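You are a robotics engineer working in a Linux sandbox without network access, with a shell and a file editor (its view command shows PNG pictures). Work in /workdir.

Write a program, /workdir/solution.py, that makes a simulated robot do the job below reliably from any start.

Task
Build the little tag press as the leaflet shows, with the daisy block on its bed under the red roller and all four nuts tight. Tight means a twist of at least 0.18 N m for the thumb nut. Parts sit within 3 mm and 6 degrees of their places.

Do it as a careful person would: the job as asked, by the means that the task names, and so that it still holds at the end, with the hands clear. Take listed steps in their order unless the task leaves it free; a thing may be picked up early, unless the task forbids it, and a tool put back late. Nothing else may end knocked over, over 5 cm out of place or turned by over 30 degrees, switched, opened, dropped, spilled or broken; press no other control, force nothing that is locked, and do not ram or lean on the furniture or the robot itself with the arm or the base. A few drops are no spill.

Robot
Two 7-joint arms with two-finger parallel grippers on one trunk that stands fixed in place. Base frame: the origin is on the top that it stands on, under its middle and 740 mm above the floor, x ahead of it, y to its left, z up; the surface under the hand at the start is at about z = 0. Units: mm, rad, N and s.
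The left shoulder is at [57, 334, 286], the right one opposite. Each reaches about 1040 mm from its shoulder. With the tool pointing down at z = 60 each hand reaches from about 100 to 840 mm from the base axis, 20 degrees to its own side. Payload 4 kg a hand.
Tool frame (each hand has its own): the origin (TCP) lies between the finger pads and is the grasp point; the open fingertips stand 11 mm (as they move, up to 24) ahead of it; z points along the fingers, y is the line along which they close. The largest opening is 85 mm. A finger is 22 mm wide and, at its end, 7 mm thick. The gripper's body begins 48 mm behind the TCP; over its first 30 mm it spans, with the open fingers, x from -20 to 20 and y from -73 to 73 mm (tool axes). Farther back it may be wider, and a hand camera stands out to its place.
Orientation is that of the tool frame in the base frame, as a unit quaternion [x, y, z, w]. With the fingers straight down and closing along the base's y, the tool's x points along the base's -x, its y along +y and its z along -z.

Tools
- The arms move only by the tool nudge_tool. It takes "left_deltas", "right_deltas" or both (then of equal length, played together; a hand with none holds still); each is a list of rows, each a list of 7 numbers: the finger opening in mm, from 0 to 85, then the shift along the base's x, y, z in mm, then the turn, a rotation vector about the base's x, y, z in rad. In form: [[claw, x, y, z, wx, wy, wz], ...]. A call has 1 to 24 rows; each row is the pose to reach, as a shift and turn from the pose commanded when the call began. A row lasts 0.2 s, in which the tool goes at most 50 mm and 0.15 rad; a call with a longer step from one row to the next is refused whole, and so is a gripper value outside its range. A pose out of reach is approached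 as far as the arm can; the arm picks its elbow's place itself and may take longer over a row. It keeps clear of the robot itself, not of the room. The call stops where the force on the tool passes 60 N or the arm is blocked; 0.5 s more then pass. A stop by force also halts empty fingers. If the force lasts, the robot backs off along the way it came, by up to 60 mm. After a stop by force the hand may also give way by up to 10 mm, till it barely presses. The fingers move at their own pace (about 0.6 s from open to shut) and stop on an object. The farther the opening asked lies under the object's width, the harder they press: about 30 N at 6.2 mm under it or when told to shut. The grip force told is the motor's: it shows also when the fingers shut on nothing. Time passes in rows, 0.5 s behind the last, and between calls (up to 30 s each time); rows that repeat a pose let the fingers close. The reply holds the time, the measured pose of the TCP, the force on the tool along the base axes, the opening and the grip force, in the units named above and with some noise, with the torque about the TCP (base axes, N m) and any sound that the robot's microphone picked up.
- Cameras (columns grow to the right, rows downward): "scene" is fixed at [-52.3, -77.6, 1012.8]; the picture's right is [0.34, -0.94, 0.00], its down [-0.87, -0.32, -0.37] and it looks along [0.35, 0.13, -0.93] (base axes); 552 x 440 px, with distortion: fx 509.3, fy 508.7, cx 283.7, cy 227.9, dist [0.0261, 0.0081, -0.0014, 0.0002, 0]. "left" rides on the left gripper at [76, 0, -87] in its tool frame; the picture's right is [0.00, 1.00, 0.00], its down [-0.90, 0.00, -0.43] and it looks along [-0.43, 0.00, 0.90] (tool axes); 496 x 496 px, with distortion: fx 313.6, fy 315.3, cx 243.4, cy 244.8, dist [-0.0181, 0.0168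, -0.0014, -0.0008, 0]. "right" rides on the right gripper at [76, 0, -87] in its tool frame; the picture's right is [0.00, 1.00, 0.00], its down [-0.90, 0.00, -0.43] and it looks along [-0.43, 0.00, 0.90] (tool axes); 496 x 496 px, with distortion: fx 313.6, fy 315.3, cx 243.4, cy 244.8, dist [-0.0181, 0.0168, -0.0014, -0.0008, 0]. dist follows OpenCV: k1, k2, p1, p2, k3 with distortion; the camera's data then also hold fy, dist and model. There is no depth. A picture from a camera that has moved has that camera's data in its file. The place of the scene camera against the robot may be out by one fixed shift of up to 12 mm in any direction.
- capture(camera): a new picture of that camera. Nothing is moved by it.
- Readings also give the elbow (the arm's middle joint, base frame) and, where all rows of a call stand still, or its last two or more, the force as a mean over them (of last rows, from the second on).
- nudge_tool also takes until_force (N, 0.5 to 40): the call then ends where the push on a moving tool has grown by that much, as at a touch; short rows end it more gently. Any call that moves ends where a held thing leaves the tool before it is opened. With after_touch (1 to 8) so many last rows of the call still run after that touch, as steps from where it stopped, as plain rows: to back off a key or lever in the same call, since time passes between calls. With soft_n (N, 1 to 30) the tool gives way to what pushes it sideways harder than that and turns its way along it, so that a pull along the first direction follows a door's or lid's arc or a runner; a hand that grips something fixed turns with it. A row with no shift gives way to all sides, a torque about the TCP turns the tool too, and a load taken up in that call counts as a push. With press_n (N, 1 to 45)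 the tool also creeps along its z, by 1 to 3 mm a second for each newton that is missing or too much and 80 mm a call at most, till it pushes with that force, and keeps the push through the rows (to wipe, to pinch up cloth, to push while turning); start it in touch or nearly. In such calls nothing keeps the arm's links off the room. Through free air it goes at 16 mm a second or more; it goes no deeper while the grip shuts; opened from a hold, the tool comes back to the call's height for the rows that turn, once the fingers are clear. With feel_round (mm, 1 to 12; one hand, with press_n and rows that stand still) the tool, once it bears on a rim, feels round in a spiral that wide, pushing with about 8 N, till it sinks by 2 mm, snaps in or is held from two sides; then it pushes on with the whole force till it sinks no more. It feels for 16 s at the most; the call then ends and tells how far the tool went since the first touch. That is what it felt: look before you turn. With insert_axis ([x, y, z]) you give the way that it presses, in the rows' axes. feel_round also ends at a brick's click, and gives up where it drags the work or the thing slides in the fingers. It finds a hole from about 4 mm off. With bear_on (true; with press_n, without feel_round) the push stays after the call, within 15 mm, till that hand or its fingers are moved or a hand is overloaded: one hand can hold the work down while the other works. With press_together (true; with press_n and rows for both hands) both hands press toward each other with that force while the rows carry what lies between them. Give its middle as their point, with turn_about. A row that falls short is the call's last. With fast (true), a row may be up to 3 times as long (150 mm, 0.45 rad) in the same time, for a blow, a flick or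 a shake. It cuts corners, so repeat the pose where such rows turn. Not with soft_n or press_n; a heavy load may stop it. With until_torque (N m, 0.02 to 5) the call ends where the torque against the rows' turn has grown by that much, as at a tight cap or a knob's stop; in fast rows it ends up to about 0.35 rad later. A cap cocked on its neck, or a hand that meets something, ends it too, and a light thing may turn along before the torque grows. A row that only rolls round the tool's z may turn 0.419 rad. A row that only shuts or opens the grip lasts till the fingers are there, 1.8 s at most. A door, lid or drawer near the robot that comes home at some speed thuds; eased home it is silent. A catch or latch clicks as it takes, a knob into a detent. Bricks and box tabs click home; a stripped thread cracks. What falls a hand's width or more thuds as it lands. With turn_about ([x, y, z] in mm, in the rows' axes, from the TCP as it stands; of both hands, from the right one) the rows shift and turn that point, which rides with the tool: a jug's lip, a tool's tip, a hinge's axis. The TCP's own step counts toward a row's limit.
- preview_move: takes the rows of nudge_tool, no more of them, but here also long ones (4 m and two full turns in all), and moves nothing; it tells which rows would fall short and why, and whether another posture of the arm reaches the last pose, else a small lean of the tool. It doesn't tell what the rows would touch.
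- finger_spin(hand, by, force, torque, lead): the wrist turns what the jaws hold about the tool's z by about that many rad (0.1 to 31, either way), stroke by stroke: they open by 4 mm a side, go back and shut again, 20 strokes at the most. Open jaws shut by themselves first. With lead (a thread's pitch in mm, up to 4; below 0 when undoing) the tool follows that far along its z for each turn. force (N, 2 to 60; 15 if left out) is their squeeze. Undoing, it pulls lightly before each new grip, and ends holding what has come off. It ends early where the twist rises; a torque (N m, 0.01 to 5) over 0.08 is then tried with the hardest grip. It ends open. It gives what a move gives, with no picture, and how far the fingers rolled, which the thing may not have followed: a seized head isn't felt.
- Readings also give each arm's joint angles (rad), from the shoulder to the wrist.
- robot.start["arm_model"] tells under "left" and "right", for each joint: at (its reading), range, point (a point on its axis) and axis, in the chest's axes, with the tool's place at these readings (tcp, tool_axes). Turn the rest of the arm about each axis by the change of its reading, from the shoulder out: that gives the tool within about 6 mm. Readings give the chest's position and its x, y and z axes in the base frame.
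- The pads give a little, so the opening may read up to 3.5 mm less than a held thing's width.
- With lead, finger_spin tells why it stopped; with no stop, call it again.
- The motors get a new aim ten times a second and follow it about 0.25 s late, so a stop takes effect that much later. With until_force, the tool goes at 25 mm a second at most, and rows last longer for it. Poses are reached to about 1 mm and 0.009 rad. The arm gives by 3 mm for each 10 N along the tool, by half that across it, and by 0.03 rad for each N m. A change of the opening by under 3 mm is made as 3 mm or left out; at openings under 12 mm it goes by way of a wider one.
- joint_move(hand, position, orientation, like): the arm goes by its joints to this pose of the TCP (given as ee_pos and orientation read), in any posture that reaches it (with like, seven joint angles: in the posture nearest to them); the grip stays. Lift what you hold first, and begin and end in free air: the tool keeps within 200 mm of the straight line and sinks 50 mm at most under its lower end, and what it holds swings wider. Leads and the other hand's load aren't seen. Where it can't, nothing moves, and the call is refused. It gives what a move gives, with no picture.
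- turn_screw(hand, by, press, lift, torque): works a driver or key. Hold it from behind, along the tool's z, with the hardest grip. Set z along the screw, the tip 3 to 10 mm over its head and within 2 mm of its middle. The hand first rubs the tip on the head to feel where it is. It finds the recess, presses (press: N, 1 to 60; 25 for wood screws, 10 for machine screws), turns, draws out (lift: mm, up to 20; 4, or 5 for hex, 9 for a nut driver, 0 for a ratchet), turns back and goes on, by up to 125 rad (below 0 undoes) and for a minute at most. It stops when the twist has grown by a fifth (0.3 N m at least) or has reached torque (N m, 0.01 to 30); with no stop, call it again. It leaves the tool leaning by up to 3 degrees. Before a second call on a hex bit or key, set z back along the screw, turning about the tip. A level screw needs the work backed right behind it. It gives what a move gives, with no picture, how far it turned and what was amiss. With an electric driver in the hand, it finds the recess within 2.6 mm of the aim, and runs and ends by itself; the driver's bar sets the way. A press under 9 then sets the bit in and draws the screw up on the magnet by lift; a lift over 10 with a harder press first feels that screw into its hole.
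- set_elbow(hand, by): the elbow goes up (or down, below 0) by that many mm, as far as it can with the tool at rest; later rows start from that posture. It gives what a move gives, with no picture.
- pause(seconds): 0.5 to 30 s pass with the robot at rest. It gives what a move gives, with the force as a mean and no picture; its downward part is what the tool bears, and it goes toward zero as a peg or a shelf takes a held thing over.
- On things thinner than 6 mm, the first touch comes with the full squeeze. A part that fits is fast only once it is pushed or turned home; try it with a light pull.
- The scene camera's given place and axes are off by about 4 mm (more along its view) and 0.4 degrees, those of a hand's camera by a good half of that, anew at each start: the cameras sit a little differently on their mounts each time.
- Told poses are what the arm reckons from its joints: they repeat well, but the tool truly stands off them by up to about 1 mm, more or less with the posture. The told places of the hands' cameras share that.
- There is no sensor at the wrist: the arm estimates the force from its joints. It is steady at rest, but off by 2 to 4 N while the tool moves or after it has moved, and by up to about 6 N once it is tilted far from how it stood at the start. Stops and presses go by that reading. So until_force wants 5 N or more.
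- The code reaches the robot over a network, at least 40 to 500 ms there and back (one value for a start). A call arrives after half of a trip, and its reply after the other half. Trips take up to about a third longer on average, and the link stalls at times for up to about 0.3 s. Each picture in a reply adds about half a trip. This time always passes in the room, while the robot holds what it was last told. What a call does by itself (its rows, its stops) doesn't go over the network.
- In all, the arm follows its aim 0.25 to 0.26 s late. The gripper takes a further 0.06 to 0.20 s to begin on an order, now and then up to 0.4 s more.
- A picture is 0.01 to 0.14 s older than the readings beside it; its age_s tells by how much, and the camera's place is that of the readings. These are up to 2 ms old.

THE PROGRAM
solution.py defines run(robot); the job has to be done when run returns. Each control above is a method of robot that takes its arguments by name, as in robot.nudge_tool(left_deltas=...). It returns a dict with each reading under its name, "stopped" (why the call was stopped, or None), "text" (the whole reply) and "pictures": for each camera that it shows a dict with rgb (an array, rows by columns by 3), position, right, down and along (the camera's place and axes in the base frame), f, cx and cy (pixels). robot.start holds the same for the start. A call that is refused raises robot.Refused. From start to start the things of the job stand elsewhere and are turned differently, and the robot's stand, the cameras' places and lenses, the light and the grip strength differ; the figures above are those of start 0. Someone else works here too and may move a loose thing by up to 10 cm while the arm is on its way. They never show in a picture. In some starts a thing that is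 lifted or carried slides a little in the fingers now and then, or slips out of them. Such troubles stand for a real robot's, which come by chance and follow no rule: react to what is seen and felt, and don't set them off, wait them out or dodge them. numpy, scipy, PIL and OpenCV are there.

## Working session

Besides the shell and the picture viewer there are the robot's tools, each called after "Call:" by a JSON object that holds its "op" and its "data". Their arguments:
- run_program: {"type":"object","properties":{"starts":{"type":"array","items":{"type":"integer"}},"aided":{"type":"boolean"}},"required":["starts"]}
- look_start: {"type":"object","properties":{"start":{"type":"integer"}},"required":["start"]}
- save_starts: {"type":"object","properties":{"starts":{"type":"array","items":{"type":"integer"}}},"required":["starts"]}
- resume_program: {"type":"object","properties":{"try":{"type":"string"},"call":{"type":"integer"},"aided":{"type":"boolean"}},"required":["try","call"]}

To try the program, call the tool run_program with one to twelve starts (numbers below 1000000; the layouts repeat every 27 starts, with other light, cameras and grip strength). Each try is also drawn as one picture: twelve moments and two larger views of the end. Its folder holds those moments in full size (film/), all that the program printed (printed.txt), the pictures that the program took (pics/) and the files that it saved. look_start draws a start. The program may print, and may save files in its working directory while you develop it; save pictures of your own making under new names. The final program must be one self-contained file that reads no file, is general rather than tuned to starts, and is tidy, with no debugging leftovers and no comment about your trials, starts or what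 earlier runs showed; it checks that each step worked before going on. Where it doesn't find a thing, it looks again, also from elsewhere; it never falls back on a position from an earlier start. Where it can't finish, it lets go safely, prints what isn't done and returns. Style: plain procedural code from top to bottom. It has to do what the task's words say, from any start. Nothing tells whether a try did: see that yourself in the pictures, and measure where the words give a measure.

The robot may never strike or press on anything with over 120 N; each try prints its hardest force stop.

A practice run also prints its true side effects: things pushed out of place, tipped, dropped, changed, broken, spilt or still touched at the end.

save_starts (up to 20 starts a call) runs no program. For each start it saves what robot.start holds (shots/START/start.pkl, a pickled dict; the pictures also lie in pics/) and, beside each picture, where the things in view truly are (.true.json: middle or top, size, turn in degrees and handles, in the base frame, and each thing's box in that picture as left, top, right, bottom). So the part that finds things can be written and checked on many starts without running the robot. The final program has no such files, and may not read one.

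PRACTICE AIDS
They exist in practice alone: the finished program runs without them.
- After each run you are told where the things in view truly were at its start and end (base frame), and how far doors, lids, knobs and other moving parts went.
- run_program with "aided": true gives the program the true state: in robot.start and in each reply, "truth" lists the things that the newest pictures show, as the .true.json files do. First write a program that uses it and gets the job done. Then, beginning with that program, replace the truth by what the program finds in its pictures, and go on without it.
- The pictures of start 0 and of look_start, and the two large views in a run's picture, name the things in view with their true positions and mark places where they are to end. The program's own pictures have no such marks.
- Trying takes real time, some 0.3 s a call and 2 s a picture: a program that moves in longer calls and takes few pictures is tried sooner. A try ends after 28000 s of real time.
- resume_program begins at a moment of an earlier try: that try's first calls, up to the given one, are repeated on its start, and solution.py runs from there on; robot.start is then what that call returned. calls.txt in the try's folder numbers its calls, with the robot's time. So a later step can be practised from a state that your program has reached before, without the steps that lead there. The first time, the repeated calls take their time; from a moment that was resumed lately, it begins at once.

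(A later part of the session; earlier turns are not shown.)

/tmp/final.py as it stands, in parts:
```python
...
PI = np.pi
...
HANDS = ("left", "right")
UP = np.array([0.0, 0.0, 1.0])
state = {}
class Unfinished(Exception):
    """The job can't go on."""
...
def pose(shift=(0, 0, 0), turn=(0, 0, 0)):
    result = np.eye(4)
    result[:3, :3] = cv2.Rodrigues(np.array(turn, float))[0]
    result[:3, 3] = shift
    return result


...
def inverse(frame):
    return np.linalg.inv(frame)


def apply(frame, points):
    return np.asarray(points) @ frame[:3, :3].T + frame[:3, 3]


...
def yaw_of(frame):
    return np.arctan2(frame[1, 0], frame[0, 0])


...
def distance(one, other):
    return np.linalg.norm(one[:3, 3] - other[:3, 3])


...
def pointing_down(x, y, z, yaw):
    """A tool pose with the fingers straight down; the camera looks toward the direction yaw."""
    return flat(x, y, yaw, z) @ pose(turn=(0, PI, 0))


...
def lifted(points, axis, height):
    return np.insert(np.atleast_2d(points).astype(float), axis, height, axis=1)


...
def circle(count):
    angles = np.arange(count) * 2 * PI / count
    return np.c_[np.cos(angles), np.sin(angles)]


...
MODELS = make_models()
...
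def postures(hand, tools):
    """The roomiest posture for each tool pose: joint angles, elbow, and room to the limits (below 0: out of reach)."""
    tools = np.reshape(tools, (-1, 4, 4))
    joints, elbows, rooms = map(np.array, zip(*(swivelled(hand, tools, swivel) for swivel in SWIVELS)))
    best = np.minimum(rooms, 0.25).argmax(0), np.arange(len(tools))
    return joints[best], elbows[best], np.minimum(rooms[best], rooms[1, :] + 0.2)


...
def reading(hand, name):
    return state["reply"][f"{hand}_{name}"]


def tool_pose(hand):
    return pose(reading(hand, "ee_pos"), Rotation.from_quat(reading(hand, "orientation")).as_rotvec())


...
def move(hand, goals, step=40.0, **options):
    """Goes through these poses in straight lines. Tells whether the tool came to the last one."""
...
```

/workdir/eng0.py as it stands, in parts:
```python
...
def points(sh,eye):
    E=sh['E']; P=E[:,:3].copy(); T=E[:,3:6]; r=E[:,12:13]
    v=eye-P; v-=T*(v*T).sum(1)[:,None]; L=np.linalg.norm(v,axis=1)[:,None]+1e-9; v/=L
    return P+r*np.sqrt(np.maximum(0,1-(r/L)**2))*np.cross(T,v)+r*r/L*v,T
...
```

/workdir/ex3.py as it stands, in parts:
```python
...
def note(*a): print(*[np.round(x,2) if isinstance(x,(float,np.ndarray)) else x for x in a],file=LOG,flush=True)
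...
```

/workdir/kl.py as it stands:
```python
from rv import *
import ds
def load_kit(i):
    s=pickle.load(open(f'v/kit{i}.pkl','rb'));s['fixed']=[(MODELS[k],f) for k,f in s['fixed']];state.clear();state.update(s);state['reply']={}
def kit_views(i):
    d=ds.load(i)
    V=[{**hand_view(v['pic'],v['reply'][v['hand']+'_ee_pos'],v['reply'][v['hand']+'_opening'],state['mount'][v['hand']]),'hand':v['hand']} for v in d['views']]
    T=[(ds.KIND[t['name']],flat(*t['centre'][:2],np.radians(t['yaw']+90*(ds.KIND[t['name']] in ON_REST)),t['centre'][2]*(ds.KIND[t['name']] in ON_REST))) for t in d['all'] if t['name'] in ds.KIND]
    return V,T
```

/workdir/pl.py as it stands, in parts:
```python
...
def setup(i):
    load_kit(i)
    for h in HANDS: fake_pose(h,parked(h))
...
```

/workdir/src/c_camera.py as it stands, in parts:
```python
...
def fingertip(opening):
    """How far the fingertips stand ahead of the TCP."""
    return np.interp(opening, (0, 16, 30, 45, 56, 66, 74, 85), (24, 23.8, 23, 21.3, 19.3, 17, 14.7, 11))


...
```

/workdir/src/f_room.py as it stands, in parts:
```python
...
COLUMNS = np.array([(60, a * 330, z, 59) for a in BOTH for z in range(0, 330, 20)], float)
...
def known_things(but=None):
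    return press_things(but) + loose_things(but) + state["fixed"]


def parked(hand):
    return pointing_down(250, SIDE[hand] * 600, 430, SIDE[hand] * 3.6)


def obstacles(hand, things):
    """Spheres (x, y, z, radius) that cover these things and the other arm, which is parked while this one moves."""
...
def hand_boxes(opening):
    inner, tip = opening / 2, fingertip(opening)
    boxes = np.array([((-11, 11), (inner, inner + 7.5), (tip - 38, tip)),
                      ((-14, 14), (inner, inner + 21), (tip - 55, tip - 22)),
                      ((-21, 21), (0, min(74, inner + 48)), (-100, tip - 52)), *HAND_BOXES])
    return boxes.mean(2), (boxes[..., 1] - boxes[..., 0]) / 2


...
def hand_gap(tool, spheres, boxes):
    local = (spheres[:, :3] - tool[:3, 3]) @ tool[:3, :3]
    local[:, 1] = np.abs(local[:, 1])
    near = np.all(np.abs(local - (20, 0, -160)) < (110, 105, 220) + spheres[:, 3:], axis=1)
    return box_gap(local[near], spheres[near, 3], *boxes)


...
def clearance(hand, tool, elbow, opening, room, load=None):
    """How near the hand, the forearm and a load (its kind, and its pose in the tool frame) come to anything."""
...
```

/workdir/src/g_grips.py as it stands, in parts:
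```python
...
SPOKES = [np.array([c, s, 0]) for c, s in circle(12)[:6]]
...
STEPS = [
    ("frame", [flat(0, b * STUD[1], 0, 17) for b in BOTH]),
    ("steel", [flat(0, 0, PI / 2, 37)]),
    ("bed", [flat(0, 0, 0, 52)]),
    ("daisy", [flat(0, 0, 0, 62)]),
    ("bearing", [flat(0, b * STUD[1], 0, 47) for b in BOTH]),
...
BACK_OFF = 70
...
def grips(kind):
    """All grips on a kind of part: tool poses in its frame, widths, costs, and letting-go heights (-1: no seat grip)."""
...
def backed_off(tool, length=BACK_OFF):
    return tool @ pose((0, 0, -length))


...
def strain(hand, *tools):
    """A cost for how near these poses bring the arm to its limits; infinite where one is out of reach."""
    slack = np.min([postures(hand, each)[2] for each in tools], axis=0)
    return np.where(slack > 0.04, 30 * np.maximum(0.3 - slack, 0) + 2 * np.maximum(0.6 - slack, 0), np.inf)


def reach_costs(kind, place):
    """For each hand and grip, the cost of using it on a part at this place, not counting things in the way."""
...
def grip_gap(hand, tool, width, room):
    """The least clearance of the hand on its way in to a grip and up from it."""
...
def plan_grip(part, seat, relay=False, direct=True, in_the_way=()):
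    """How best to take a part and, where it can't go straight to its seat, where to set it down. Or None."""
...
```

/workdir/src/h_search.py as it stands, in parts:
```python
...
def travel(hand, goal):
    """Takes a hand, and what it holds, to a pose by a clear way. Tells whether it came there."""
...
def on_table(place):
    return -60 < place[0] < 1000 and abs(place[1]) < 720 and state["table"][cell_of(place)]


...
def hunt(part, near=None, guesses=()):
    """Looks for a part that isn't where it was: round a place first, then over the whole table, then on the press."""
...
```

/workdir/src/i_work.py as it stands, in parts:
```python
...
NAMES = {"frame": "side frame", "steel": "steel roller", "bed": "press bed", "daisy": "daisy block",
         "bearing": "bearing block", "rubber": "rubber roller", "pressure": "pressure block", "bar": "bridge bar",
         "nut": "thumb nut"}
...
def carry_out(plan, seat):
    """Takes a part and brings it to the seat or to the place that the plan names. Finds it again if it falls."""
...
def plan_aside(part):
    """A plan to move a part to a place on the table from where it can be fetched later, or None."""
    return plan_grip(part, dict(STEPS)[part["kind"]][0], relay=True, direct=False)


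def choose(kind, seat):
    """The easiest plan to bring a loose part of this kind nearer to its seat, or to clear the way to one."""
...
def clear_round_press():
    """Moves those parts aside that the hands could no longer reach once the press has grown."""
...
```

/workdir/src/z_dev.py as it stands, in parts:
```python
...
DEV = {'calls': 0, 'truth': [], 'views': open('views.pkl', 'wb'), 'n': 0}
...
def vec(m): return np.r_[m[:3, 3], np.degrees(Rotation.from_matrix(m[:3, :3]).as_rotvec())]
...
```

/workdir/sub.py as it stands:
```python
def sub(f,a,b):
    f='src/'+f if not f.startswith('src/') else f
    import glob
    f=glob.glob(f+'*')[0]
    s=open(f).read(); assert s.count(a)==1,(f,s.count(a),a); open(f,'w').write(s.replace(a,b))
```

```bash
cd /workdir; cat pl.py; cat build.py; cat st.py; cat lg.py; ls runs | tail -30
```

```text
from kl import *
import time
def setup(i):
    load_kit(i)
    for h in HANDS: fake_pose(h,parked(h))
def go(h,goal,opening,load=None):
    t0=time.time();s=tool_pose(h);w=find_way(h,s,goal,opening,load);fake_pose(h,goal)
    if w is None: pickle.dump((h,s,goal,opening,load,[dict(p) for p in state['parts']]),open(f'/tmp/noway{CUR}.pkl','wb'))
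    return ('NOWAY' if w is None else f'{len(w)}:{max(p[2,3] for p in w):.0f}')+(f'[{time.time()-t0:.0f}s]' if time.time()-t0>2.5 else '')
def simulate(verbose=True):
    rel=[]
    def fake(plan,seat): print('   aside',plan['part']['kind'],plan['from'][:2,3].round(),plan['relay'][:2,3].round());plan['part']['pose']=plan['relay']
    import rv;rv.carry_out=fake;clear_round_press()
    for kind,seats in STEPS:
        for seat in seats:
            for attempt in range(5):
                t0=time.time()
                try: pl=choose(kind,seat)
                except Unfinished:
                    loose=[p for p in state['parts'] if p['kind']==kind and p['seat'] is None]
                    pickle.dump([dict(p) for p in state['parts']],open(f'/tmp/noplan{CUR}.pkl','wb'))
                    print('  ',kind,'NO PLAN',[p['pose'][:2,3].round() for p in loose]);loose[0]['seat']=seat;break
                h=pl['hand'];part=pl['part'];part['pose']=pl['from'];t1=time.time()-t0;kind_=part['kind']
                s=''
                if h!=state['hand']: s+='park '+go(state['hand'],parked(state['hand']),85);state['hand']=h
                T=part['pose']@pl['grip'];w=pl['width'];load=(kind_,inverse(pl['grip']))
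                gap=grip_gap(h,T,w,obstacles(h,known_things(part)))
                s+=' to '+go(h,backed_off(T),open_width(w));fake_pose(h,raised(T,30));P=part['pose'];part['pose']=None;state['plan']=pl
                if pl['relay'] is None:
                    c,S=seat_choices(h,kind,seat,load[1])[0];G=raised(state['press']@S@pl['grip'],163-seat[2,3])
                    state['load']=load;s+=' carry '+go(h,G,w,load);part['seat']=S;fake_pose(h,raised(G,max(0,205-G[2,3])))
                else:
                    G=pl['relay']@pl['grip'];state['load']=load;s+=' relay '+go(h,raised(G,20),w,load)+str(pl['relay'][:2,3].round());part['pose']=pl['relay'];fake_pose(h,backed_off(G));rel.append(kind_[:3]+f"{np.degrees(np.arccos(-T[2,2])):.0f}")
                state['load']=None
                if verbose or 'NOWAY' in s or '[' in s.split('relay')[0] or gap<2 or t1>20:
                    print('  ',kind_,h[0],P[:2,3].round(),f"cost {pl['cost']:.1f} tilt {np.degrees(np.arccos(-T[2,2])):.0f} gap {gap:.1f} room {postures(h,T)[2][0]:.2f} {t1:.0f}s",s,flush=True)
                if part['seat'] is not None: break
    print('   relays',*rel)
if __name__=='__main__':
    for CUR in map(int,sys.argv[2:]):
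        print(CUR);setup(CUR);simulate(sys.argv[1]=='v')
"""python build.py final | dev [last=N] [resume=path]"""
import sys,glob,base64,re
opt=dict(a.split('=') for a in sys.argv[2:])
text=''.join(open(f).read() for f in sorted(glob.glob('src/[a-y]_*.py')))
if sys.argv[1]=='final':
    text=text.replace('''        if not resumed():  #DEV\n            first_look()\n            clear''','''        first_look()\n        clear''')
    text=''.join(l for l in text.splitlines(True) if '#DEV' not in l)
else:
    text+=open('src/z_dev.py').read()+f"LAST={opt.get('last',99)}\nDROP={opt.get('drop')}\nRESUME={base64.b64encode(open(opt['resume'],'rb').read()) if 'resume' in opt else None}\n"+opt.get('extra','')
compile(text,'solution.py','exec')
open(opt.get('out','solution.py'),'w').write(text.rstrip()+'\n')
print(len(text.splitlines()),'lines')
import sys,re,glob,collections,numpy as np
D=collections.defaultdict(list)
for f in sorted(glob.glob(f'runs/{sys.argv[1]}_*/log.txt')):
    kind="-"
    for l in open(f):
        w=l.split()
        if len(w)<4: continue
        nums=lambda s:[float(x) for x in re.findall(r'-?\d+\.?\d*(?:e-?\d+)?',s)]
        if w[2]=='==': kind=w[4]
        if w[2]=='down': D['down',kind].append(nums(l.split('down')[1])[2])
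        if w[2:4]==['in','seat']:
            n=nums(l.split(kind)[1]);D['seat z',kind].append(n[2]);D['seat share',kind].append(n[6]);D['seat xy',kind].append(np.hypot(*n[:2]));D['seat tilt',kind].append(np.hypot(*n[3:5]))
        if w[2]=='confirm':
            n=nums(l.split(']')[1]);D['confirm',w[3]].append(n[0]+0.3*n[1])
        if w[2]=='press': n=nums(l.split('press')[1]);D['press share',kind].append(n[6]);D['press move',kind].append(np.hypot(*n[:2]))
for k in sorted(D):
    if len(sys.argv)>2 and not re.search(sys.argv[2],k[0]): continue
    v=np.sort(D[k]);f=lambda a:' '.join(f'{x:.2f}' if 'sh' in k[0] or 'conf' in k[0] else f'{x:.1f}' for x in a)
    print(*k,len(v),'|',f(v[:3]),'|',f([np.median(v)]),'|',f(v[-4:]))
"""compact log view: python lg.py RUN first_call last_call [regex to drop]"""
import sys,re
run,a,b=sys.argv[1],int(sys.argv[2]),int(sys.argv[3]);drop=sys.argv[4] if len(sys.argv)>4 else 'zzzz'
for l in open(f'runs/{run}/log.txt'):
    m=re.match(r'\s*(\d+)\s+(\d+) (.*)',l)
    if not m: print(l.rstrip()[:200]);continue
    if a<=int(m[1])<=b and not re.search(drop,m[3]):
        t=re.sub(r'-?\d+\.\d*',lambda x:(f'{float(x[0]):.2f}'.rstrip('0').rstrip('.') if abs(float(x[0]))<1 else f'{float(x[0]):.1f}'.removesuffix('.0')),m[3])
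        t=re.sub(r'\s+',' ',t).replace('[ ','[').replace(' ]',']').replace("{'stopped': ",'').replace('np.float64','')
        print(m[1],m[2] if 'SLIP' in t or '==' in t else '',re.sub(r"'stopped in row \d+ \(\w+ hand\): (.{32}).*",r'\1',t)[:200])
015_start0
015_start1
015_start12
015_start15
015_start20
015_start22
015_start23
015_start25
015_start3
015_start4
015_start6
015_start9
016_start1
016_start12
016_start23
016_start6
017_start10
017_start11
017_start13
017_start14
017_start16
017_start17
017_start2
017_start21
017_start26
017_start5
017_start7
017_start8
018_start0
019_start26
```

```bash
cd /workdir; export OMP_NUM_THREADS=1 OPENBLAS_NUM_THREADS=1; cat kl.py; cat kit.py; python lg.py 017_start21 0 130 'TRUTH|way' | head -70; ls shots/21 shots/21/pics
```

```text
from rv import *
import ds
def load_kit(i):
    s=pickle.load(open(f'v/kit{i}.pkl','rb'));s['fixed']=[(MODELS[k],f) for k,f in s['fixed']];state.clear();state.update(s);state['reply']={}
def kit_views(i):
    d=ds.load(i)
    V=[{**hand_view(v['pic'],v['reply'][v['hand']+'_ee_pos'],v['reply'][v['hand']+'_opening'],state['mount'][v['hand']]),'hand':v['hand']} for v in d['views']]
    T=[(ds.KIND[t['name']],flat(*t['centre'][:2],np.radians(t['yaw']+90*(ds.KIND[t['name']] in ON_REST)),t['centre'][2]*(ds.KIND[t['name']] in ON_REST))) for t in d['all'] if t['name'] in ds.KIND]
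    return V,T
"""runs the survey vision on the saved survey pictures -> v/kit{i}.pkl"""
from rv import *
import ds,time
def note(*a):
    if a[0]=='found': out.append(a)
import rv;rv.note=note
for i in (list(map(int,sys.argv[1:])) or ds.starts()):
    d=ds.load(i);out=[];t0=time.time()
    state.clear();state.update(start=d['start'],hand='left',load=None,parts=[],fixed=[],claw={h:85. for h in HANDS},mount={h:MOUNT for h in HANDS})
    V=[{**hand_view(v['pic'],v['reply'][v['hand']+'_ee_pos'],v['reply'][v['hand']+'_opening'],MOUNT),'hand':v['hand']} for v in d['views']]
    mount_cameras(V);find_kit(V)
    T=[(ds.KIND[t['name']],np.array(t['centre'])) for t in d['all'] if t['name'] in ds.KIND]
    err=[(p['kind'],round(min(np.linalg.norm(c[:2]-p['pose'][:2,3]) for k,c in T if k==p['kind'])) if p['pose'] is not None else 999) for p in state['parts']]
    print(i,' '.join(f"{a[1][:3]} {a[2][KIT[a[1]]-1][0]:.2f}/{a[2][KIT[a[1]]][0] if len(a[2])>KIT[a[1]] else 0:.2f}" for a in out),[e for e in err if e[1]>3],len(state['fence']),round(time.time()-t0),flush=True)
    s=dict(state);s['fixed']=[([k for k in MODELS if MODELS[k] is m][0],f) for m,f in s['fixed']];s['start']={k:s['start'][k] for k in('arm_model','chest position')}
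    pickle.dump(s,open(f'v/kit{i}.pkl','wb'))
23  mount left [[77.6, 2.4, -86.2], [77.6, 2.4, -86.2], [77.6, 2.5, -86.2]]
23  mount right [[74.7, 0.12, -86.9], [74.7, 0.01, -86.9], [74.7, 0.09, -86.9]]
23  found frame [(0.68, [53, -96, 16]), (0.68, [613, -470, 141])]
23  found rubber [(0.46, [95, 174, 49])]
23  found steel [(0.57, [148, 129, 50])]
23  found bed [(0.59, [492, -329, 154])]
23  found daisy [(0.47, [288, -371, 97]), (0.21, [122, 155, 49])]
23  found bearing [(0.6, [433, -168, 49]), (0.51, [302, 236, 44])]
23  found nut [(0.65, [556, -251, -0]), (0.62, [323, -437, -0]), (0.61, [350, -320, 0]), (0.57, [414, -221, -0])]
23  found pressure [(0.54, [101, -135, 50]), (0.49, [394, -72, 59]), (0.16, [-25, -18, 105])]
23  found bar [(0.66, [158, -257, 22]), (0.59, [643, -192, 15]), (0.18, [-16, 325, 152])]
26  press [-0.28 1.3 -0.12 -0 -0 0.08] 0.84 1
26 113 == plan bar left 49.1 [158 -257.4 -0 -0 -0 22.4] [0 2.2 17.5 122 -122 10.7] [310 -20 0 0 0 -60]
28  elbow up 65.4 [-91.7 2.9 60] [0.04 0.27 0.12 0.01 -0 -0.15] 1.9
30  confirm bar [-1.9 -1.4 -0 0 0 -0.1] 0.92 0.78
31  move ends None, 'left hand out of reach, approached as far as the arm can': "row 6 (row 6: the arm would meet the robot's body; short by 4 mm and 0 rad)"} [0.22 -0.46 -45.6 0.11 0.28 0.25]
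31  at grip [-0.44 0.54 45.6 -0.11 -0.28 -0.25] [0.5 -3.7 0.3]
31  bad grip 85.2
38  hunt bar 300 [(0.77, [157, -260, -0, 0, 0, 22])] [[112.7, -299.4, 152], [160.7, -255.4, 20], [152.7, -263.4, 108]]
43  elbow up 50.4 [-78.2 -8.1 45] [0.22 -0.09 -0.35 0 -0 0] 1.9
48  identify bar 66 [(238, (0.95), [156, -259, 9, 176, 35, 1]), (236, 0.95, [156, -259, 0, -0, -0, 22]), (84, 0.67, [155, -255, 3, 57, 11, 21])]
48  ######## step 1 frame cpu 75
48 160 == plan frame left 0 [52.8 -95.5 -0 0 0 16.1] [0 0 89.7 127.3 -127.3 0] False
52  confirm frame [-1.7 -1.8 -0.01 0 -0 0.52] 0.86 0.9
53  at grip [-0.05 0.67 0.11 -0.23 -0.12 -0.47] [0.7 -1.5 1]
54  gripped 74 23.7
55  gauge frame [-0.47 -0.21 0.03 -0.03 -0.22 -0.05] 0.83 [-0.65 0.01 1.1 -0.02 0.29 -0.03] 0.87
57  load frame [0 -0 0 0.02 0 -0.05] 0.84 [-0.03 -0 0.05 -0 0.02 0.01] 0.85 
60  load frame [0.11 0.14 0.01 -0.05 0.03 0.25] 0.78 [-0.13 -0.01 0.17 -0.01 0.06 -0.02] 0.78 
60  press [0.65 0.14 -0.03 0 -0 -0.07] 0.78 1
62  load frame [0.02 -0.02 0 0.01 0 0.07] 0.78 [-0.02 -0 0.03 -0 0.01 -0] 0.78 
62  press [-0.05 0.29 -0.03 0 -0 0.02] 0.81 1
62  hover [0.27 -0.03 136.8 0.04 0.02 -0.18]
64  load frame [0.01 0 -0 -0 0.01 -0] 0.79 [0.01 -0 -0.01 -0 -0.01 -0] 0.79 
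64  press [0.09 0.01 -0.03 0 -0 -0.02] 0.71 1
64  hover [0.04 -0.07 130.1 0.04 0.02 -0.16]
68  move ends the force on the tool changed by
68  down [0.14 -0.21 0.05 -0 -0.08 0.2] [-0.1 -2.8 -2.2]
73  press [-0.15 -0.32 -0.09 -0 -0 0.05] 0.68 1
73  in seat frame [0.12 0.96 -0.48 0.19 -0.06 0.35] 0.85
73  ######## step 2 frame cpu 77
73 214 == plan frame right 26.5 [613.2 -470 -0 0 0 140.5] [0 0 89.7 127.3 -127.3 0] [450 -120 0 0 0 150]
77  elbow up 68.8 [2.8 95.9 64.9] [0.23 -0.19 0.3 0 0 0] 2.1
78  confirm frame [0.03 -2.8 -0.01 0 -0 0.22] 0.83 0.84
79  at grip [0.73 0.27 0.01 -0.1 -0.05 -0.09] [0.1 0.5 -1.4]
80  gripped 74 23.5
81  gauge frame [-0.03 0.14 0.04 0.27 -0.15 0.12] 0.76 [-1.1 -0.08 1.8 -0.04 0.66 -0.13] 0.84
83  load frame [-0.01 -0.01 0 -0.02 -0.01 -0.03] 0.85 [-0.05 -0 0.06 -0 0.03 -0] 0.86 
85  load frame [-0.06 -0.02 -0.01 0.03 0.03 -0.12] 0.85 [0.11 0 -0.15 -0 -0.06 0.01] 0.85 
87  set down [-0.1 0.11 0.56 0.19 -0.02 0.13]
90 249 == plan frame left 1.5 [450 -120 0 0 0 150] [0 0 89.7 127.3 -127.3 0] False
94  confirm frame [-0.41 0.19 -0.01 0 -0 0.26] 0.85 0.84
95  at grip [-0.13 -0.09 0.31 0.06 -0.1 -0] [-0.6 -1.7 0]
96  gripped 74 23.7
97  gauge frame [0.73 0.01 0.05 0.27 -0.09 -0.07] 0.76 [-0.89 -0.05 1.4 -0.03 0.47 -0.09] 0.83
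99  load frame [-0.01 0.01 -0 -0.01 -0.05 0.03] 0.81 [0.05 0 -0.05 0 -0.03 0] 0.81 
101  load frame [-0 -0.01 0 -0.03 -0 0.09] 0.83 [-0.08 -0 0.11 0 0.05 0] 0.82 
101  press [0.02 0.37 -0.09 -0 -0 0.05] 0.85 1
103  load frame [-0.02 -0.04 0.01 -0.04 0.02 -0] 0.8 [-0.14 -0.01 0.18 0 0.09 -0] 0.8 
103  press [-0.35 -0.49 -0.1 -0 -0 0.01] 0.85 1
103  hover [-0.84 0.45 136.9 0.09 0.11 0.13]
105  load frame [-0.01 -0 0 -0 -0.01 0] 0.82 [-0.1 -0.01 0.14 -0 0.06 0] 0.82 
105  press [0.24 0.19 -0.12 -0 -0 0.02] 0.87 1
105  hover [0.42 0.3 130.2 0.09 0.11 0.1]
109  move ends the force on the tool changed by
109  down [-0.01 0.05 0.03 0.01 -0.1 0.1] [-1.5 -1.4 -1.4]
114  press [-0.14 -0.07 -0.13 -0 -0 0.1] 0.68 1
114  in seat frame [0.12 0.05 -1.3 0.04 -0.09 -0.03] 0.89
114  ######## step 3 steel cpu 84
114 291 == plan steel right 15.4 [147.8 128.9 21 0 -0 49.6] [0 0 13.1 180 0 0] False
shots/21:
pics
start.pkl

shots/21/pics:
000_left.json
000_left.png
000_left.true.json
000_right.json
000_right.png
000_right.true.json
000_scene.json
000_scene.png
000_scene.true.json
```

View /workdir/shots/21/pics/000_scene.png

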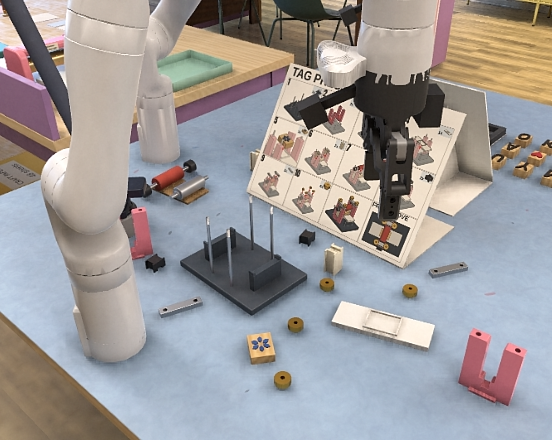

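```bash
cd /workdir; export OMP_NUM_THREADS=1 OPENBLAS_NUM_THREADS=1; cat > t21.py <<'E'
from pl import *
setup(21)
print('press',state['press'][:2,3].round(),np.degrees(yaw_of(state['press'])))
part=[p for p in state['parts'] if p['kind']=='bar'][0]
poses,widths,base,hts=grips('bar')
c=reach_costs('bar',part['pose'])
for row,h in enumerate(HANDS):
    room=obstacles(h,known_things(part))
    for k in np.flatnonzero(np.isfinite(c[row])):
        T=part['pose']@poses[k]
        tools=np.array([backed_off(T,l) for l in (0,15,40,70)])
        gr=[half[:3] for half in hand_boxes(85)]
        col=min(hand_gap(t,COLUMNS,gr) for t in tools)
        import rv
        keep=rv.COLUMNS; rv.COLUMNS=keep+[0,0,9999,0]
        g=grip_gap(h,T,widths[k],room); rv.COLUMNS=keep
        print(h,k,widths[k],'cost %.1f'%c[row,k],'z',T[:3,2].round(2),'x',T[:3,0].round(2),'col %.1f gap %.1f'%(col,g))
E
python t21.py
```

```text
press [ 265. -168.] 131.3775967737508
left 0 16 cost 0.0 z [ 0. -0. -1.] x [0.92 0.38 0.  ] col 30.0 gap -0.5
left 1 16 cost 0.0 z [ 0. -0. -1.] x [-0.92 -0.38 -0.  ] col 30.0 gap -0.5
left 2 16 cost 10.7 z [ 0. -0. -1.] x [0.92 0.38 0.  ] col 30.0 gap -0.5
left 3 16 cost 8.6 z [ 0. -0. -1.] x [0.92 0.38 0.  ] col 30.0 gap -0.5
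left 4 16 cost 6.5 z [ 0. -0. -1.] x [0.92 0.38 0.  ] col 30.0 gap -0.5
left 7 16 cost 11.6 z [-0.16 -0.07 -0.98] x [ 0.91  0.38 -0.17] col 30.0 gap -0.5
left 8 16 cost 9.5 z [-0.16 -0.07 -0.98] x [ 0.91  0.38 -0.17] col 30.0 gap -0.5
left 9 16 cost 7.4 z [-0.16 -0.07 -0.98] x [ 0.91  0.38 -0.17] col 30.0 gap -0.5
left 12 16 cost 12.4 z [-0.32 -0.13 -0.94] x [ 0.87  0.36 -0.34] col 30.0 gap -0.5
left 13 16 cost 10.3 z [-0.32 -0.13 -0.94] x [ 0.87  0.36 -0.34] col 30.0 gap -0.5
left 17 16 cost 13.8 z [-0.53 -0.22 -0.82] x [ 0.76  0.31 -0.57] col 30.0 gap -0.5
left 147 16 cost 14.2 z [ 0.53  0.22 -0.82] x [0.76 0.31 0.57] col -59.0 gap -44.8
left 152 16 cost 12.4 z [ 0.32  0.13 -0.94] x [0.87 0.36 0.34] col -27.9 gap -75.1
left 153 16 cost 10.3 z [ 0.32  0.13 -0.94] x [0.87 0.36 0.34] col -27.1 gap -74.0
left 157 16 cost 11.6 z [ 0.16  0.07 -0.98] x [0.91 0.38 0.17] col 4.3 gap -42.6
left 158 16 cost 9.5 z [ 0.16  0.07 -0.98] x [0.91 0.38 0.17] col 5.1 gap -42.6
left 159 16 cost 7.4 z [ 0.16  0.07 -0.98] x [0.91 0.38 0.17] col 6.0 gap -42.6
left 162 16 cost 10.7 z [ 0. -0. -1.] x [-0.92 -0.38 -0.  ] col 30.0 gap -0.5
left 163 16 cost 8.6 z [ 0. -0. -1.] x [-0.92 -0.38 -0.  ] col 30.0 gap -0.5
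left 164 16 cost 6.5 z [ 0. -0. -1.] x [-0.92 -0.38 -0.  ] col 30.0 gap -0.5
left 167 16 cost 11.6 z [-0.16 -0.07 -0.98] x [-0.91 -0.38  0.17] col 30.0 gap -0.5
left 168 16 cost 9.5 z [-0.16 -0.07 -0.98] x [-0.91 -0.38  0.17] col 30.0 gap -0.5
left 169 16 cost 7.4 z [-0.16 -0.07 -0.98] x [-0.91 -0.38  0.17] col 30.0 gap -0.5
left 172 16 cost 12.4 z [-0.32 -0.13 -0.94] x [-0.87 -0.36  0.34] col 30.0 gap -0.5
left 173 16 cost 10.3 z [-0.32 -0.13 -0.94] x [-0.87 -0.36  0.34] col 30.0 gap -0.5
left 177 16 cost 13.8 z [-0.53 -0.22 -0.82] x [-0.76 -0.31  0.57] col 30.0 gap -0.5
left 307 16 cost 14.2 z [ 0.53  0.22 -0.82] x [-0.76 -0.31 -0.57] col -59.0 gap -44.8
left 312 16 cost 12.4 z [ 0.32  0.13 -0.94] x [-0.87 -0.36 -0.34] col -27.9 gap -75.1
left 313 16 cost 10.3 z [ 0.32  0.13 -0.94] x [-0.87 -0.36 -0.34] col -27.1 gap -74.0
left 317 16 cost 11.6 z [ 0.16  0.07 -0.98] x [-0.91 -0.38 -0.17] col 4.3 gap -42.6
left 318 16 cost 9.5 z [ 0.16  0.07 -0.98] x [-0.91 -0.38 -0.17] col 5.1 gap -42.6
left 319 16 cost 7.4 z [ 0.16  0.07 -0.98] x [-0.91 -0.38 -0.17] col 6.0 gap -42.6
left 322 74 cost 10.7 z [ 0. -0. -1.] x [ 0.38 -0.92  0.  ] col -13.9 gap 0.0
left 323 74 cost 8.6 z [ 0. -0. -1.] x [ 0.38 -0.92  0.  ] col -13.9 gap 0.0
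left 324 74 cost 6.5 z [ 0. -0. -1.] x [ 0.38 -0.92  0.  ] col -13.9 gap 0.0
left 327 74 cost 11.7 z [-0.07  0.16 -0.98] x [ 0.38 -0.91 -0.17] col -14.8 gap -0.5
left 328 74 cost 9.6 z [-0.07  0.16 -0.98] x [ 0.38 -0.91 -0.17] col -14.8 gap -0.5
left 329 74 cost 7.4 z [-0.07  0.16 -0.98] x [ 0.38 -0.91 -0.17] col -14.8 gap -0.5
left 467 74 cost 14.1 z [ 0.22 -0.53 -0.82] x [ 0.31 -0.76  0.57] col 5.6 gap -0.4
left 472 74 cost 12.4 z [ 0.13 -0.32 -0.94] x [ 0.36 -0.87  0.34] col -4.7 gap -0.4
left 473 74 cost 10.3 z [ 0.13 -0.32 -0.94] x [ 0.36 -0.87  0.34] col -5.6 gap -0.4
left 477 74 cost 11.6 z [ 0.07 -0.16 -0.98] x [ 0.38 -0.91  0.17] col -10.2 gap 0.3
left 478 74 cost 9.5 z [ 0.07 -0.16 -0.98] x [ 0.38 -0.91  0.17] col -10.7 gap 0.3
left 479 74 cost 7.4 z [ 0.07 -0.16 -0.98] x [ 0.38 -0.91  0.17] col -11.1 gap 0.3
left 482 74 cost 11.2 z [ 0. -0. -1.] x [-0.38  0.92 -0.  ] col -13.9 gap 0.0
left 483 74 cost 9.1 z [ 0. -0. -1.] x [-0.38  0.92 -0.  ] col -13.9 gap 0.0
left 484 74 cost 7.0 z [ 0. -0. -1.] x [-0.38  0.92 -0.  ] col -13.9 gap 0.0
left 487 74 cost 13.2 z [-0.07  0.16 -0.98] x [-0.38  0.91  0.17] col -14.8 gap -0.5
left 488 74 cost 11.1 z [-0.07  0.16 -0.98] x [-0.38  0.91  0.17] col -14.8 gap -0.5
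left 489 74 cost 9.0 z [-0.07  0.16 -0.98] x [-0.38  0.91  0.17] col -14.8 gap -0.5
left 627 74 cost 14.1 z [ 0.22 -0.53 -0.82] x [-0.31  0.76 -0.57] col 5.6 gap -0.4
left 632 74 cost 12.4 z [ 0.13 -0.32 -0.94] x [-0.36  0.87 -0.34] col -4.7 gap -0.4
left 633 74 cost 10.3 z [ 0.13 -0.32 -0.94] x [-0.36  0.87 -0.34] col -5.6 gap -0.4
left 637 74 cost 11.9 z [ 0.07 -0.16 -0.98] x [-0.38  0.91 -0.17] col -10.2 gap 0.3
left 638 74 cost 9.8 z [ 0.07 -0.16 -0.98] x [-0.38  0.91 -0.17] col -10.7 gap 0.3
left 639 74 cost 7.7 z [ 0.07 -0.16 -0.98] x [-0.38  0.91 -0.17] col -11.1 gap 0.3
right 17 16 cost 16.8 z [-0.53 -0.22 -0.82] x [ 0.76  0.31 -0.57] col 30.0 gap -0.5
right 177 16 cost 19.9 z [-0.53 -0.22 -0.82] x [-0.76 -0.31  0.57] col 30.0 gap -0.5
```

```bash
cd /workdir; export OMP_NUM_THREADS=1 OPENBLAS_NUM_THREADS=1; cat > t21.py <<'E'
from pl import *
setup(21)
part=[p for p in state['parts'] if p['kind']=='bar'][0]
poses,widths,base,hts=grips('bar')
for h,k in (('left',0),('left',1),('left',9),('left',169),('left',13),('left',173),('left',17),('left',177),('right',17),('right',177)):
    room=obstacles(h,known_things(part))
    T=part['pose']@poses[k]
    print(h,k)
    for l in (0,15,40,70):
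        t=backed_off(T,l)
        sp=room[0]; local=(sp[:,:3]-t[:3,3])@t[:3,:3]; local[:,1]=abs(local[:,1])
        m,hf=hand_boxes(29)
        d=np.sqrt((np.maximum(np.abs(local[:,None]-m)-hf,0)**2).sum(2))-sp[:,3:]
        i,j=np.unravel_index(d.argmin(),d.shape)
        print('   ',l,'gap %.1f'%d.min(),'box',j,sp[i].round(),local[i].round(), 'all %.1f'%clearance(h,t,postures(h,t)[1][0],29,room))
E
python t21.py
```

```text
left 0
    0 gap -0.5 box 5 [ 244. -224.  111.    0.] [ 92.   2. -85.] all -0.5
    15 gap -0.5 box 5 [ 244. -224.  128.    0.] [ 92.   2. -87.] all -0.5
    40 gap 8.8 box 5 [ 247. -219.  136.    0.] [ 97.   1. -71.] all 8.8
    70 gap 9.2 box 7 [  60. -330.  286.   60.] [-118.   30. -190.] all 9.2
left 1
    0 gap -0.5 box 5 [  60. -281.  112.    0.] [100.  16. -86.] all -0.5
    15 gap -0.5 box 5 [  60. -281.  128.    0.] [100.  16. -87.] all -0.5
    40 gap -10.7 box 6 [  60. -330.  286.   60.] [ 118.   30. -220.] all -10.7
    70 gap -28.5 box 6 [  60. -330.  286.   60.] [ 118.   30. -190.] all -28.5
left 9
    0 gap -0.5 box 5 [ 244. -224.   93.    0.] [ 76.   2. -81.] all -0.5
    15 gap -0.5 box 5 [ 244. -224.  111.    0.] [ 73.   2. -83.] all -0.5
    40 gap -0.5 box 5 [ 244. -224.  136.    0.] [ 68.   2. -84.] all -0.5
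    70 gap 24.7 box 3 [ 207. -182.  136.    0.] [ 50.  51. -51.] all 24.7
left 169
    0 gap -0.5 box 5 [  93. -297.  128.    0.] [ 95.  12. -86.] all -0.5
    15 gap -0.5 box 5 [  93. -297.  144.    0.] [ 97.  12. -87.] all -0.5
    40 gap -0.5 box 5 [  93. -297.  175.    0.] [103.  12. -93.] all -0.5
    70 gap 2.5 box 5 [  93. -297.  191.    0.] [106.  12. -79.] all 2.5
left 13
    0 gap -0.5 box 5 [ 244. -224.   85.    0.] [ 60.   2. -82.] all -0.5
    15 gap -0.5 box 5 [ 244. -224.  102.    0.] [ 54.   2. -83.] all -0.5
    40 gap -0.5 box 5 [ 244. -224.  128.    0.] [ 45.   2. -82.] all -0.5
    70 gap 3.2 box 2 [ 207. -182.  136.    0.] [ 25.  51. -54.] all 3.2
left 173
    0 gap -0.5 box 4 [ 244. -224.   93.    0.] [-57.   2. -90.] all -0.5
    15 gap -0.5 box 4 [ 244. -224.  102.    0.] [-54.   2. -83.] all -0.5
    40 gap -0.5 box 4 [ 244. -224.  128.    0.] [-45.   2. -82.] all -0.5
    70 gap 3.2 box 2 [ 207. -182.  136.    0.] [-25.  51. -54.] all 3.2
left 17
    0 gap -0.5 box 5 [ 305. -207.   52.    0.] [ 100.   10. -100.] all -0.5
    15 gap -0.5 box 5 [ 305. -207.   52.    0.] [100.  10. -85.] all -0.5
    40 gap -0.5 box 6 [ 319. -158.  119.    0.] [  88.   31. -133.] all -0.5
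    70 gap -0.5 box 2 [ 244. -224.  102.    0.] [ 20.   2. -35.] all -0.5
left 177
    0 gap -0.5 box 3 [ 244. -224.   68.    0.] [-40.   2. -77.] all -0.5
    15 gap -0.5 box 3 [ 244. -224.   85.    0.] [-30.   2. -76.] all -0.5
    40 gap -0.5 box 2 [ 244. -224.  102.    0.] [-20.   2. -65.] all -0.5
    70 gap -0.5 box 2 [ 244. -224.  102.    0.] [-20.   2. -35.] all -0.5
right 17
    0 gap -0.5 box 5 [ 305. -207.   52.    0.] [ 100.   10. -100.] all -0.5
    15 gap -0.5 box 5 [ 305. -207.   52.    0.] [100.  10. -85.] all -0.5
    40 gap -0.5 box 6 [ 319. -158.  119.    0.] [  88.   31. -133.] all -0.5
    70 gap -0.5 box 2 [ 244. -224.  102.    0.] [ 20.   2. -35.] all -0.5
right 177
    0 gap -0.5 box 3 [ 244. -224.   68.    0.] [-40.   2. -77.] all -0.5
    15 gap -0.5 box 3 [ 244. -224.   85.    0.] [-30.   2. -76.] all -0.5
    40 gap -0.5 box 2 [ 244. -224.  102.    0.] [-20.   2. -65.] all -0.5
    70 gap -0.5 box 2 [ 244. -224.  102.    0.] [-20.   2. -35.] all -0.5
```

```bash
cd /workdir; export OMP_NUM_THREADS=1 OPENBLAS_NUM_THREADS=1; python - <<'E'
from sub import sub
sub('g_','''    "bar": [(Y, 16, (0, 0, 5)), (X, 74, (0, 0, 5))], "nut": [(spoke, 26, (0, 0, 10)) for spoke in SPOKES],''',
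'''    "bar": [(X, 74, (0, 0, 5)), *((Y, 16, (x, 0, 5)) for x in (0, -12, 12, -24, 24))],
    "nut": [(spoke, 26, (0, 0, 10)) for spoke in SPOKES],''')
E
python build.py dev; head -20 rv.py; cat > t21.py <<'E'
from pl import *
setup(21)
part=[p for p in state['parts'] if p['kind']=='bar'][0]
poses,widths,base,hts=grips('bar')
c=reach_costs('bar',part['pose'])
for row,h in enumerate(HANDS):
    room=obstacles(h,known_things(part))
    for k in np.flatnonzero(np.isfinite(c[row])):
        T=part['pose']@poses[k]
        g=grip_gap(h,T,widths[k],room)
        if g>0.3: print(h,k,widths[k],'cost %.1f'%c[row,k],poses[k][:3,3].round(),'z',T[:3,2].round(2),'x',T[:3,0].round(2),'gap %.1f'%(g))
E
python t21.py
```

```text
2034 lines
"""review a run offline"""
import pickle,sys,glob,json,numpy as np,cv2
exec(''.join(open(f).read() for f in sorted(glob.glob('src/[a-y]_*.py'))))
np.set_printoptions(suppress=True,linewidth=200)
def note(*a): print(*[np.round(x,2) if isinstance(x,(float,np.floating,np.ndarray)) else x for x in a])
def vec(m): return np.r_[m[:3,3],np.degrees(Rotation.from_matrix(m[:3,:3]).as_rotvec())]
def keep(*a): pass
def records(run):
    out=[]
    with open(f'runs/{run}/views.pkl','rb') as f:
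        while True:
            try: out.append(pickle.load(f))
            except EOFError: return out
def get_views(run,mount=None):
    V={}
    for r in records(run):
        if r['tag']=='view': V[r['call']]=r['view']
    mounts={v['hand']:inverse(v['tool'])@v['camera'] for v in V.values()}
    files=sorted((f for f in glob.glob(f'runs/{run}/pics/*.png') if not f.split('/')[-1].startswith('000_')),key=lambda f:int(f.split('/')[-1].split('_')[0]))
    files=[f for f in files if 'scene' not in f][-len(V):]
```

```bash
cd /workdir; export OMP_NUM_THREADS=1 OPENBLAS_NUM_THREADS=1; cat > t21.py <<'E'
from pl import *
setup(21)
part=[p for p in state['parts'] if p['kind']=='bar'][0]
poses,widths,base,hts=grips('bar')
h='left'
room=obstacles(h,known_things(part))
for x in (-24,-12,12,24):
  for k0 in (0,1):
    T=part['pose']@pose((x,0,0))@poses[k0]
    print(x,k0,end=' ')
    for l in (0,15,40,70):
        t=backed_off(T,l)
        sp=room[0]; local=(sp[:,:3]-t[:3,3])@t[:3,:3]; local[:,1]=abs(local[:,1])
        m,hf=hand_boxes(29)
        d=np.sqrt((np.maximum(np.abs(local[:,None]-m)-hf,0)**2).sum(2))-sp[:,3:]
        i,j=np.unravel_index(d.argmin(),d.shape)
        print('| %.1f'%d.min(),'b',j,sp[i].round(), '%.1f'%clearance(h,t,postures(h,t)[1][0],29,room),end=' ')
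    print()
print(postures('right',parked('right')))
E
python t21.py
```

```text
-24 0 | -14.8 b 7 [  60. -330.  286.   60.] -14.8 | -14.8 b 7 [  60. -330.  286.   60.] -14.8 | -14.8 b 7 [  60. -330.  286.   60.] -14.8 | -14.8 b 7 [  60. -330.  286.   60.] -14.8 
-24 1 | -14.8 b 7 [  60. -330.  286.   60.] -14.8 | -14.8 b 7 [  60. -330.  286.   60.] -14.8 | -20.6 b 6 [  60. -330.  286.   60.] -20.6 | -49.1 b 6 [  60. -330.  286.   60.] -49.1 
-12 0 | -2.8 b 7 [  60. -330.  286.   60.] -2.8 | -2.8 b 7 [  60. -330.  286.   60.] -2.8 | -2.8 b 7 [  60. -330.  286.   60.] -2.8 | -2.8 b 7 [  60. -330.  286.   60.] -2.8 
-12 1 | -2.8 b 7 [  60. -330.  286.   60.] -2.8 | -2.8 b 7 [  60. -330.  286.   60.] -2.8 | -17.0 b 6 [  60. -330.  286.   60.] -17.0 | -39.7 b 6 [  60. -330.  286.   60.] -39.7 
12 0 | -0.5 b 5 [ 244. -224.  111.    0.] -0.5 | -0.5 b 5 [ 244. -224.  128.    0.] -0.5 | 8.8 b 5 [ 247. -219.  136.    0.] 8.8 | 21.2 b 7 [  60. -330.  286.   60.] 21.2 
12 1 | -0.5 b 5 [  72. -284.  112.    0.] -0.5 | -0.5 b 5 [  72. -284.  128.    0.] -0.5 | -2.6 b 6 [  60. -330.  286.   60.] -2.6 | -16.9 b 6 [  60. -330.  286.   60.] -16.9 
24 0 | -0.5 b 5 [ 244. -224.  111.    0.] -0.5 | -0.5 b 5 [ 244. -224.  128.    0.] -0.5 | 8.8 b 5 [ 247. -219.  136.    0.] 8.8 | 28.6 b 2 [ 207. -182.  136.    0.] 28.6 
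24 1 | -0.5 b 5 [  93. -297.  112.    0.] -0.5 | -0.5 b 5 [  93. -297.  128.    0.] -0.5 | -0.5 b 5 [  93. -297.  160.    0.] -0.5 | -5.1 b 6 [  60. -330.  286.   60.] -5.1 
(array([[-2.16823867,  0.17588309, -1.4575207 ,  1.42280936,  0.17615387,  1.69673948,  0.27642487]]), array([[  18.58059835, -390.87609473,  700.00806685]]), array([0.34530052]))
```

```bash
cd /workdir; export OMP_NUM_THREADS=1 OPENBLAS_NUM_THREADS=1; python - <<'E'
from sub import sub
sub('g_','''    "bar": [(X, 74, (0, 0, 5)), *((Y, 16, (x, 0, 5)) for x in (0, -12, 12, -24, 24))],''',
'''    "bar": [(X, 74, (0, 0, 5)), *((Y, 16, (x, 0, 5)) for x in (0, -18, 18))],''')
sub('g_','''            "hand": HANDS[row], "grip": poses[k], "width": widths[k], "let go": heights[k]}
''','''            "hand": HANDS[row], "grip": poses[k], "width": widths[k], "let go": heights[k]}


def crowding(points, room, reach):
    """How far, on average, things come within reach of these points."""
    return np.maximum(reach - room[1].query(points, distance_upper_bound=reach)[0], 0).mean()


def plan_slide(part):
    """How shut fingers can slide a part to where there is more room: a hand, its pose on the part and a shift."""
    shape, rooms = MODELS[part["kind"]], {hand: obstacles(hand, known_things(part)) for hand in HANDS}
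    cloud, middle = apply(part["pose"], shape["cloud"]), apply(part["pose"], shape["middle"])
    top = cloud[np.linalg.norm(cloud - middle - 100 * UP, axis=1).argmin()]
    above = middle + np.outer((20, 60, 100, 140), UP)
    shifts = [shift for length in (35, 70) for shift in length * lifted(circle(16), 2, 0) if on_table(middle + 2 * shift)]
    shifts.sort(key=lambda shift: crowding(above + shift, rooms["left"], 150) + 150 * max(
        crowding(cloud + share * shift + 6 * UP, rooms["left"], 6) for share in (0.25, 0.5, 0.75, 1)))
    turns = [pointing_down(*top, yaw) @ pose(turn=lean * Y)
             for lean, yaw in itertools.product((0, -0.2, 0.2), np.arange(24) * PI / 12)]
    for shift in shifts[:8]:
        choices = []
        for hand, tool in itertools.product(HANDS, backed_off(np.array(turns), fingertip(0))):
            tools = np.array([tool, *(pose(share * shift) @ backed_off(tool, length)
                                      for share in (0, 0.5, 1) for length in (8, BACK_OFF))])
            if np.isfinite(cost := strain(hand, tools).max()):
                gap = min(clearance(hand, each, elbow, 0, rooms[hand])
                          for each, elbow in zip(tools, postures(hand, tools)[1]))
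                choices += [(cost - min(gap, 15) + 40 * tool[2, 2], hand, tool, shift)] * int(gap > 2)
        if choices:
            return min(choices, key=lambda choice: choice[0])[1:]
    return None
''')
sub('i_','''def loose_parts(kind=None):''','''def slide(part):
    """Lays the shut fingers on a part that no hand can take, and slides it. Tells whether there was room to."""
    plan = plan_slide(part)
    if plan is None:
        return False
    hand, tool, shift = plan
    note("== slide", part["kind"], hand, vec(part["pose"]), vec(tool), shift)  #DEV
    state["claw"][hand] = 0
    if travel(hand, backed_off(tool)):
        move(hand, [backed_off(tool, 12)], step=5, until_force=10)
        move(hand, [backed_off(tool, -4)], step=2, until_force=6)
        if distance(tool_pose(hand), tool) < 8:
            move(hand, [pose(shift) @ tool_pose(hand)], step=5, press_n=7)
            note("slid", vec(inverse(tool) @ tool_pose(hand)), np.array(reading(hand, "ft_force")))  #DEV
        move(hand, [backed_off(tool_pose(hand))], step=15)
    hunt(part, part["pose"][:3, 3] + shift, [pose(shift) @ part["pose"]])
    return True


def loose_parts(kind=None):''')
sub('i_','''    """The easiest plan to bring a loose part of this kind nearer to its seat, or to clear the way to one."""''',
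'''    """The easiest plan to bring a loose part of this kind nearer to its seat, or to clear the way to one. Or None."""''')
sub('i_','''    if not plans:
        raise Unfinished(f"no hand can take a {NAMES[kind]}")
    return min(plans, key=lambda plan: plan["cost"])
''','''    return min(plans, key=lambda plan: plan["cost"], default=None)
''')
sub('i_','''            if part["pose"] is None or plan_grip(part, None, in_the_way=earlier) or not (plan := plan_aside(part)):
                break
            carry_out(plan, dict(STEPS)[part["kind"]][0])
''','''            if part["pose"] is None or plan_grip(part, None, in_the_way=earlier):
                break
            if plan := plan_aside(part):
                carry_out(plan, dict(STEPS)[part["kind"]][0])
            elif not slide(part):
                break
''')
sub('i_','''        carry_out(choose(kind, seat), seat)
''','''        if plan := choose(kind, seat):
            carry_out(plan, seat)
        elif not any(slide(part) for part in loose_parts(kind) if part["pose"] is not None):
            raise Unfinished(f"no hand can take a {NAMES[kind]}")
''')
E
python - <<'E'
s=open('/workdir/pl.py').read()
s=s.replace("    import rv;rv.carry_out=fake;clear_round_press()","""    def fslide(part):
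        t0=time.time();p=plan_slide(part)
        print('   slide',part['kind'],part['pose'][:2,3].round(),p and (p[0],vec(p[1]).round(),p[2].round()),round(time.time()-t0))
        if p: part['pose']=pose(p[2])@part['pose']
        return bool(p)
    import rv;rv.carry_out=fake;rv.slide=fslide;clear_round_press()""")
s=s.replace("""                try: pl=choose(kind,seat)
                except Unfinished:""","""                pl=choose(kind,seat)
                if pl is None and any(fslide(p) for p in loose_parts(kind)): continue
                if pl is None:""")
open('/workdir/pl.py','w').write(s)
E
python pl.py q 21 & python pl.py q 5 8; wait
```

```text
5
   aside bearing [140.  51.] [410. 140.]
   nut l [122. -66.] cost 9.8 tilt 0 gap 0.5 room 0.52 0s  to 14:206 carry 21:190
21
   slide bar [ 158. -257.] ('left', array([ 162., -260.,   34., -179.,    0.,   18.]), array([ 49., -49.,   0.])) 0
   bar r [ 643. -192.] cost 17.4 tilt 0 gap 1.6 room 1.08 0s park 46:430 to 33:430 carry 22:206
   relays fra35
8
   daisy l [ 196. -325.] cost 10.0 tilt 0 gap 0.4 room 0.56 0s  to 24:205 carry 24:206
   relays fra0 dai10 bea10
   bar r [174. 329.] cost 9.8 tilt 0 gap 1.9 room 0.57 0s park 31:430 to 67:430 carry 14:189
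   relays ste20 bea0 nut20 nut20
```

```bash
cd /workdir; export OMP_NUM_THREADS=1 OPENBLAS_NUM_THREADS=1; python - <<'E'
from sub import sub
sub('i_','''        if plan := choose(kind, seat):
            carry_out(plan, seat)
        elif not any(slide(part) for part in loose_parts(kind) if part["pose"] is not None):
            raise Unfinished(f"no hand can take a {NAMES[kind]}")
''','''        plan = choose(kind, seat)
        stuck = [part for part in loose_parts(kind) if part["pose"] is not None and (not plan or len(part["failed"]) > 3)]
        if not any(slide(part) for part in stuck):
            if not plan:
                raise Unfinished(f"no hand can take a {NAMES[kind]}")
            carry_out(plan, seat)
''')
E
python build.py dev drop=0.25 'extra=tighten=lambda p:None' 2>&1 | tail -3; cat build.py | grep -n "opt=dict"
```

```text
  File "/workdir/build.py", line 3, in <module>
    opt=dict(a.split('=') for a in sys.argv[2:])
ValueError: dictionary update sequence element #1 has length 3; 2 is required
3:opt=dict(a.split('=') for a in sys.argv[2:])
```

```bash
cd /workdir; sed -i "s/a.split('=') for/a.split('=',1) for/" build.py; python build.py dev drop=0.25 'extra=tighten=lambda p:None'; tail -5 solution.py; rm -rf /tmp/src_020; cp -r src /tmp/src_020; df -h /workdir | tail -1
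```

```text
2090 lines
    note('end')
LAST=99
DROP=0.25
RESUME=None
tighten=lambda p:None
/dev/vda        252G  2.0G   80G   3% /
```

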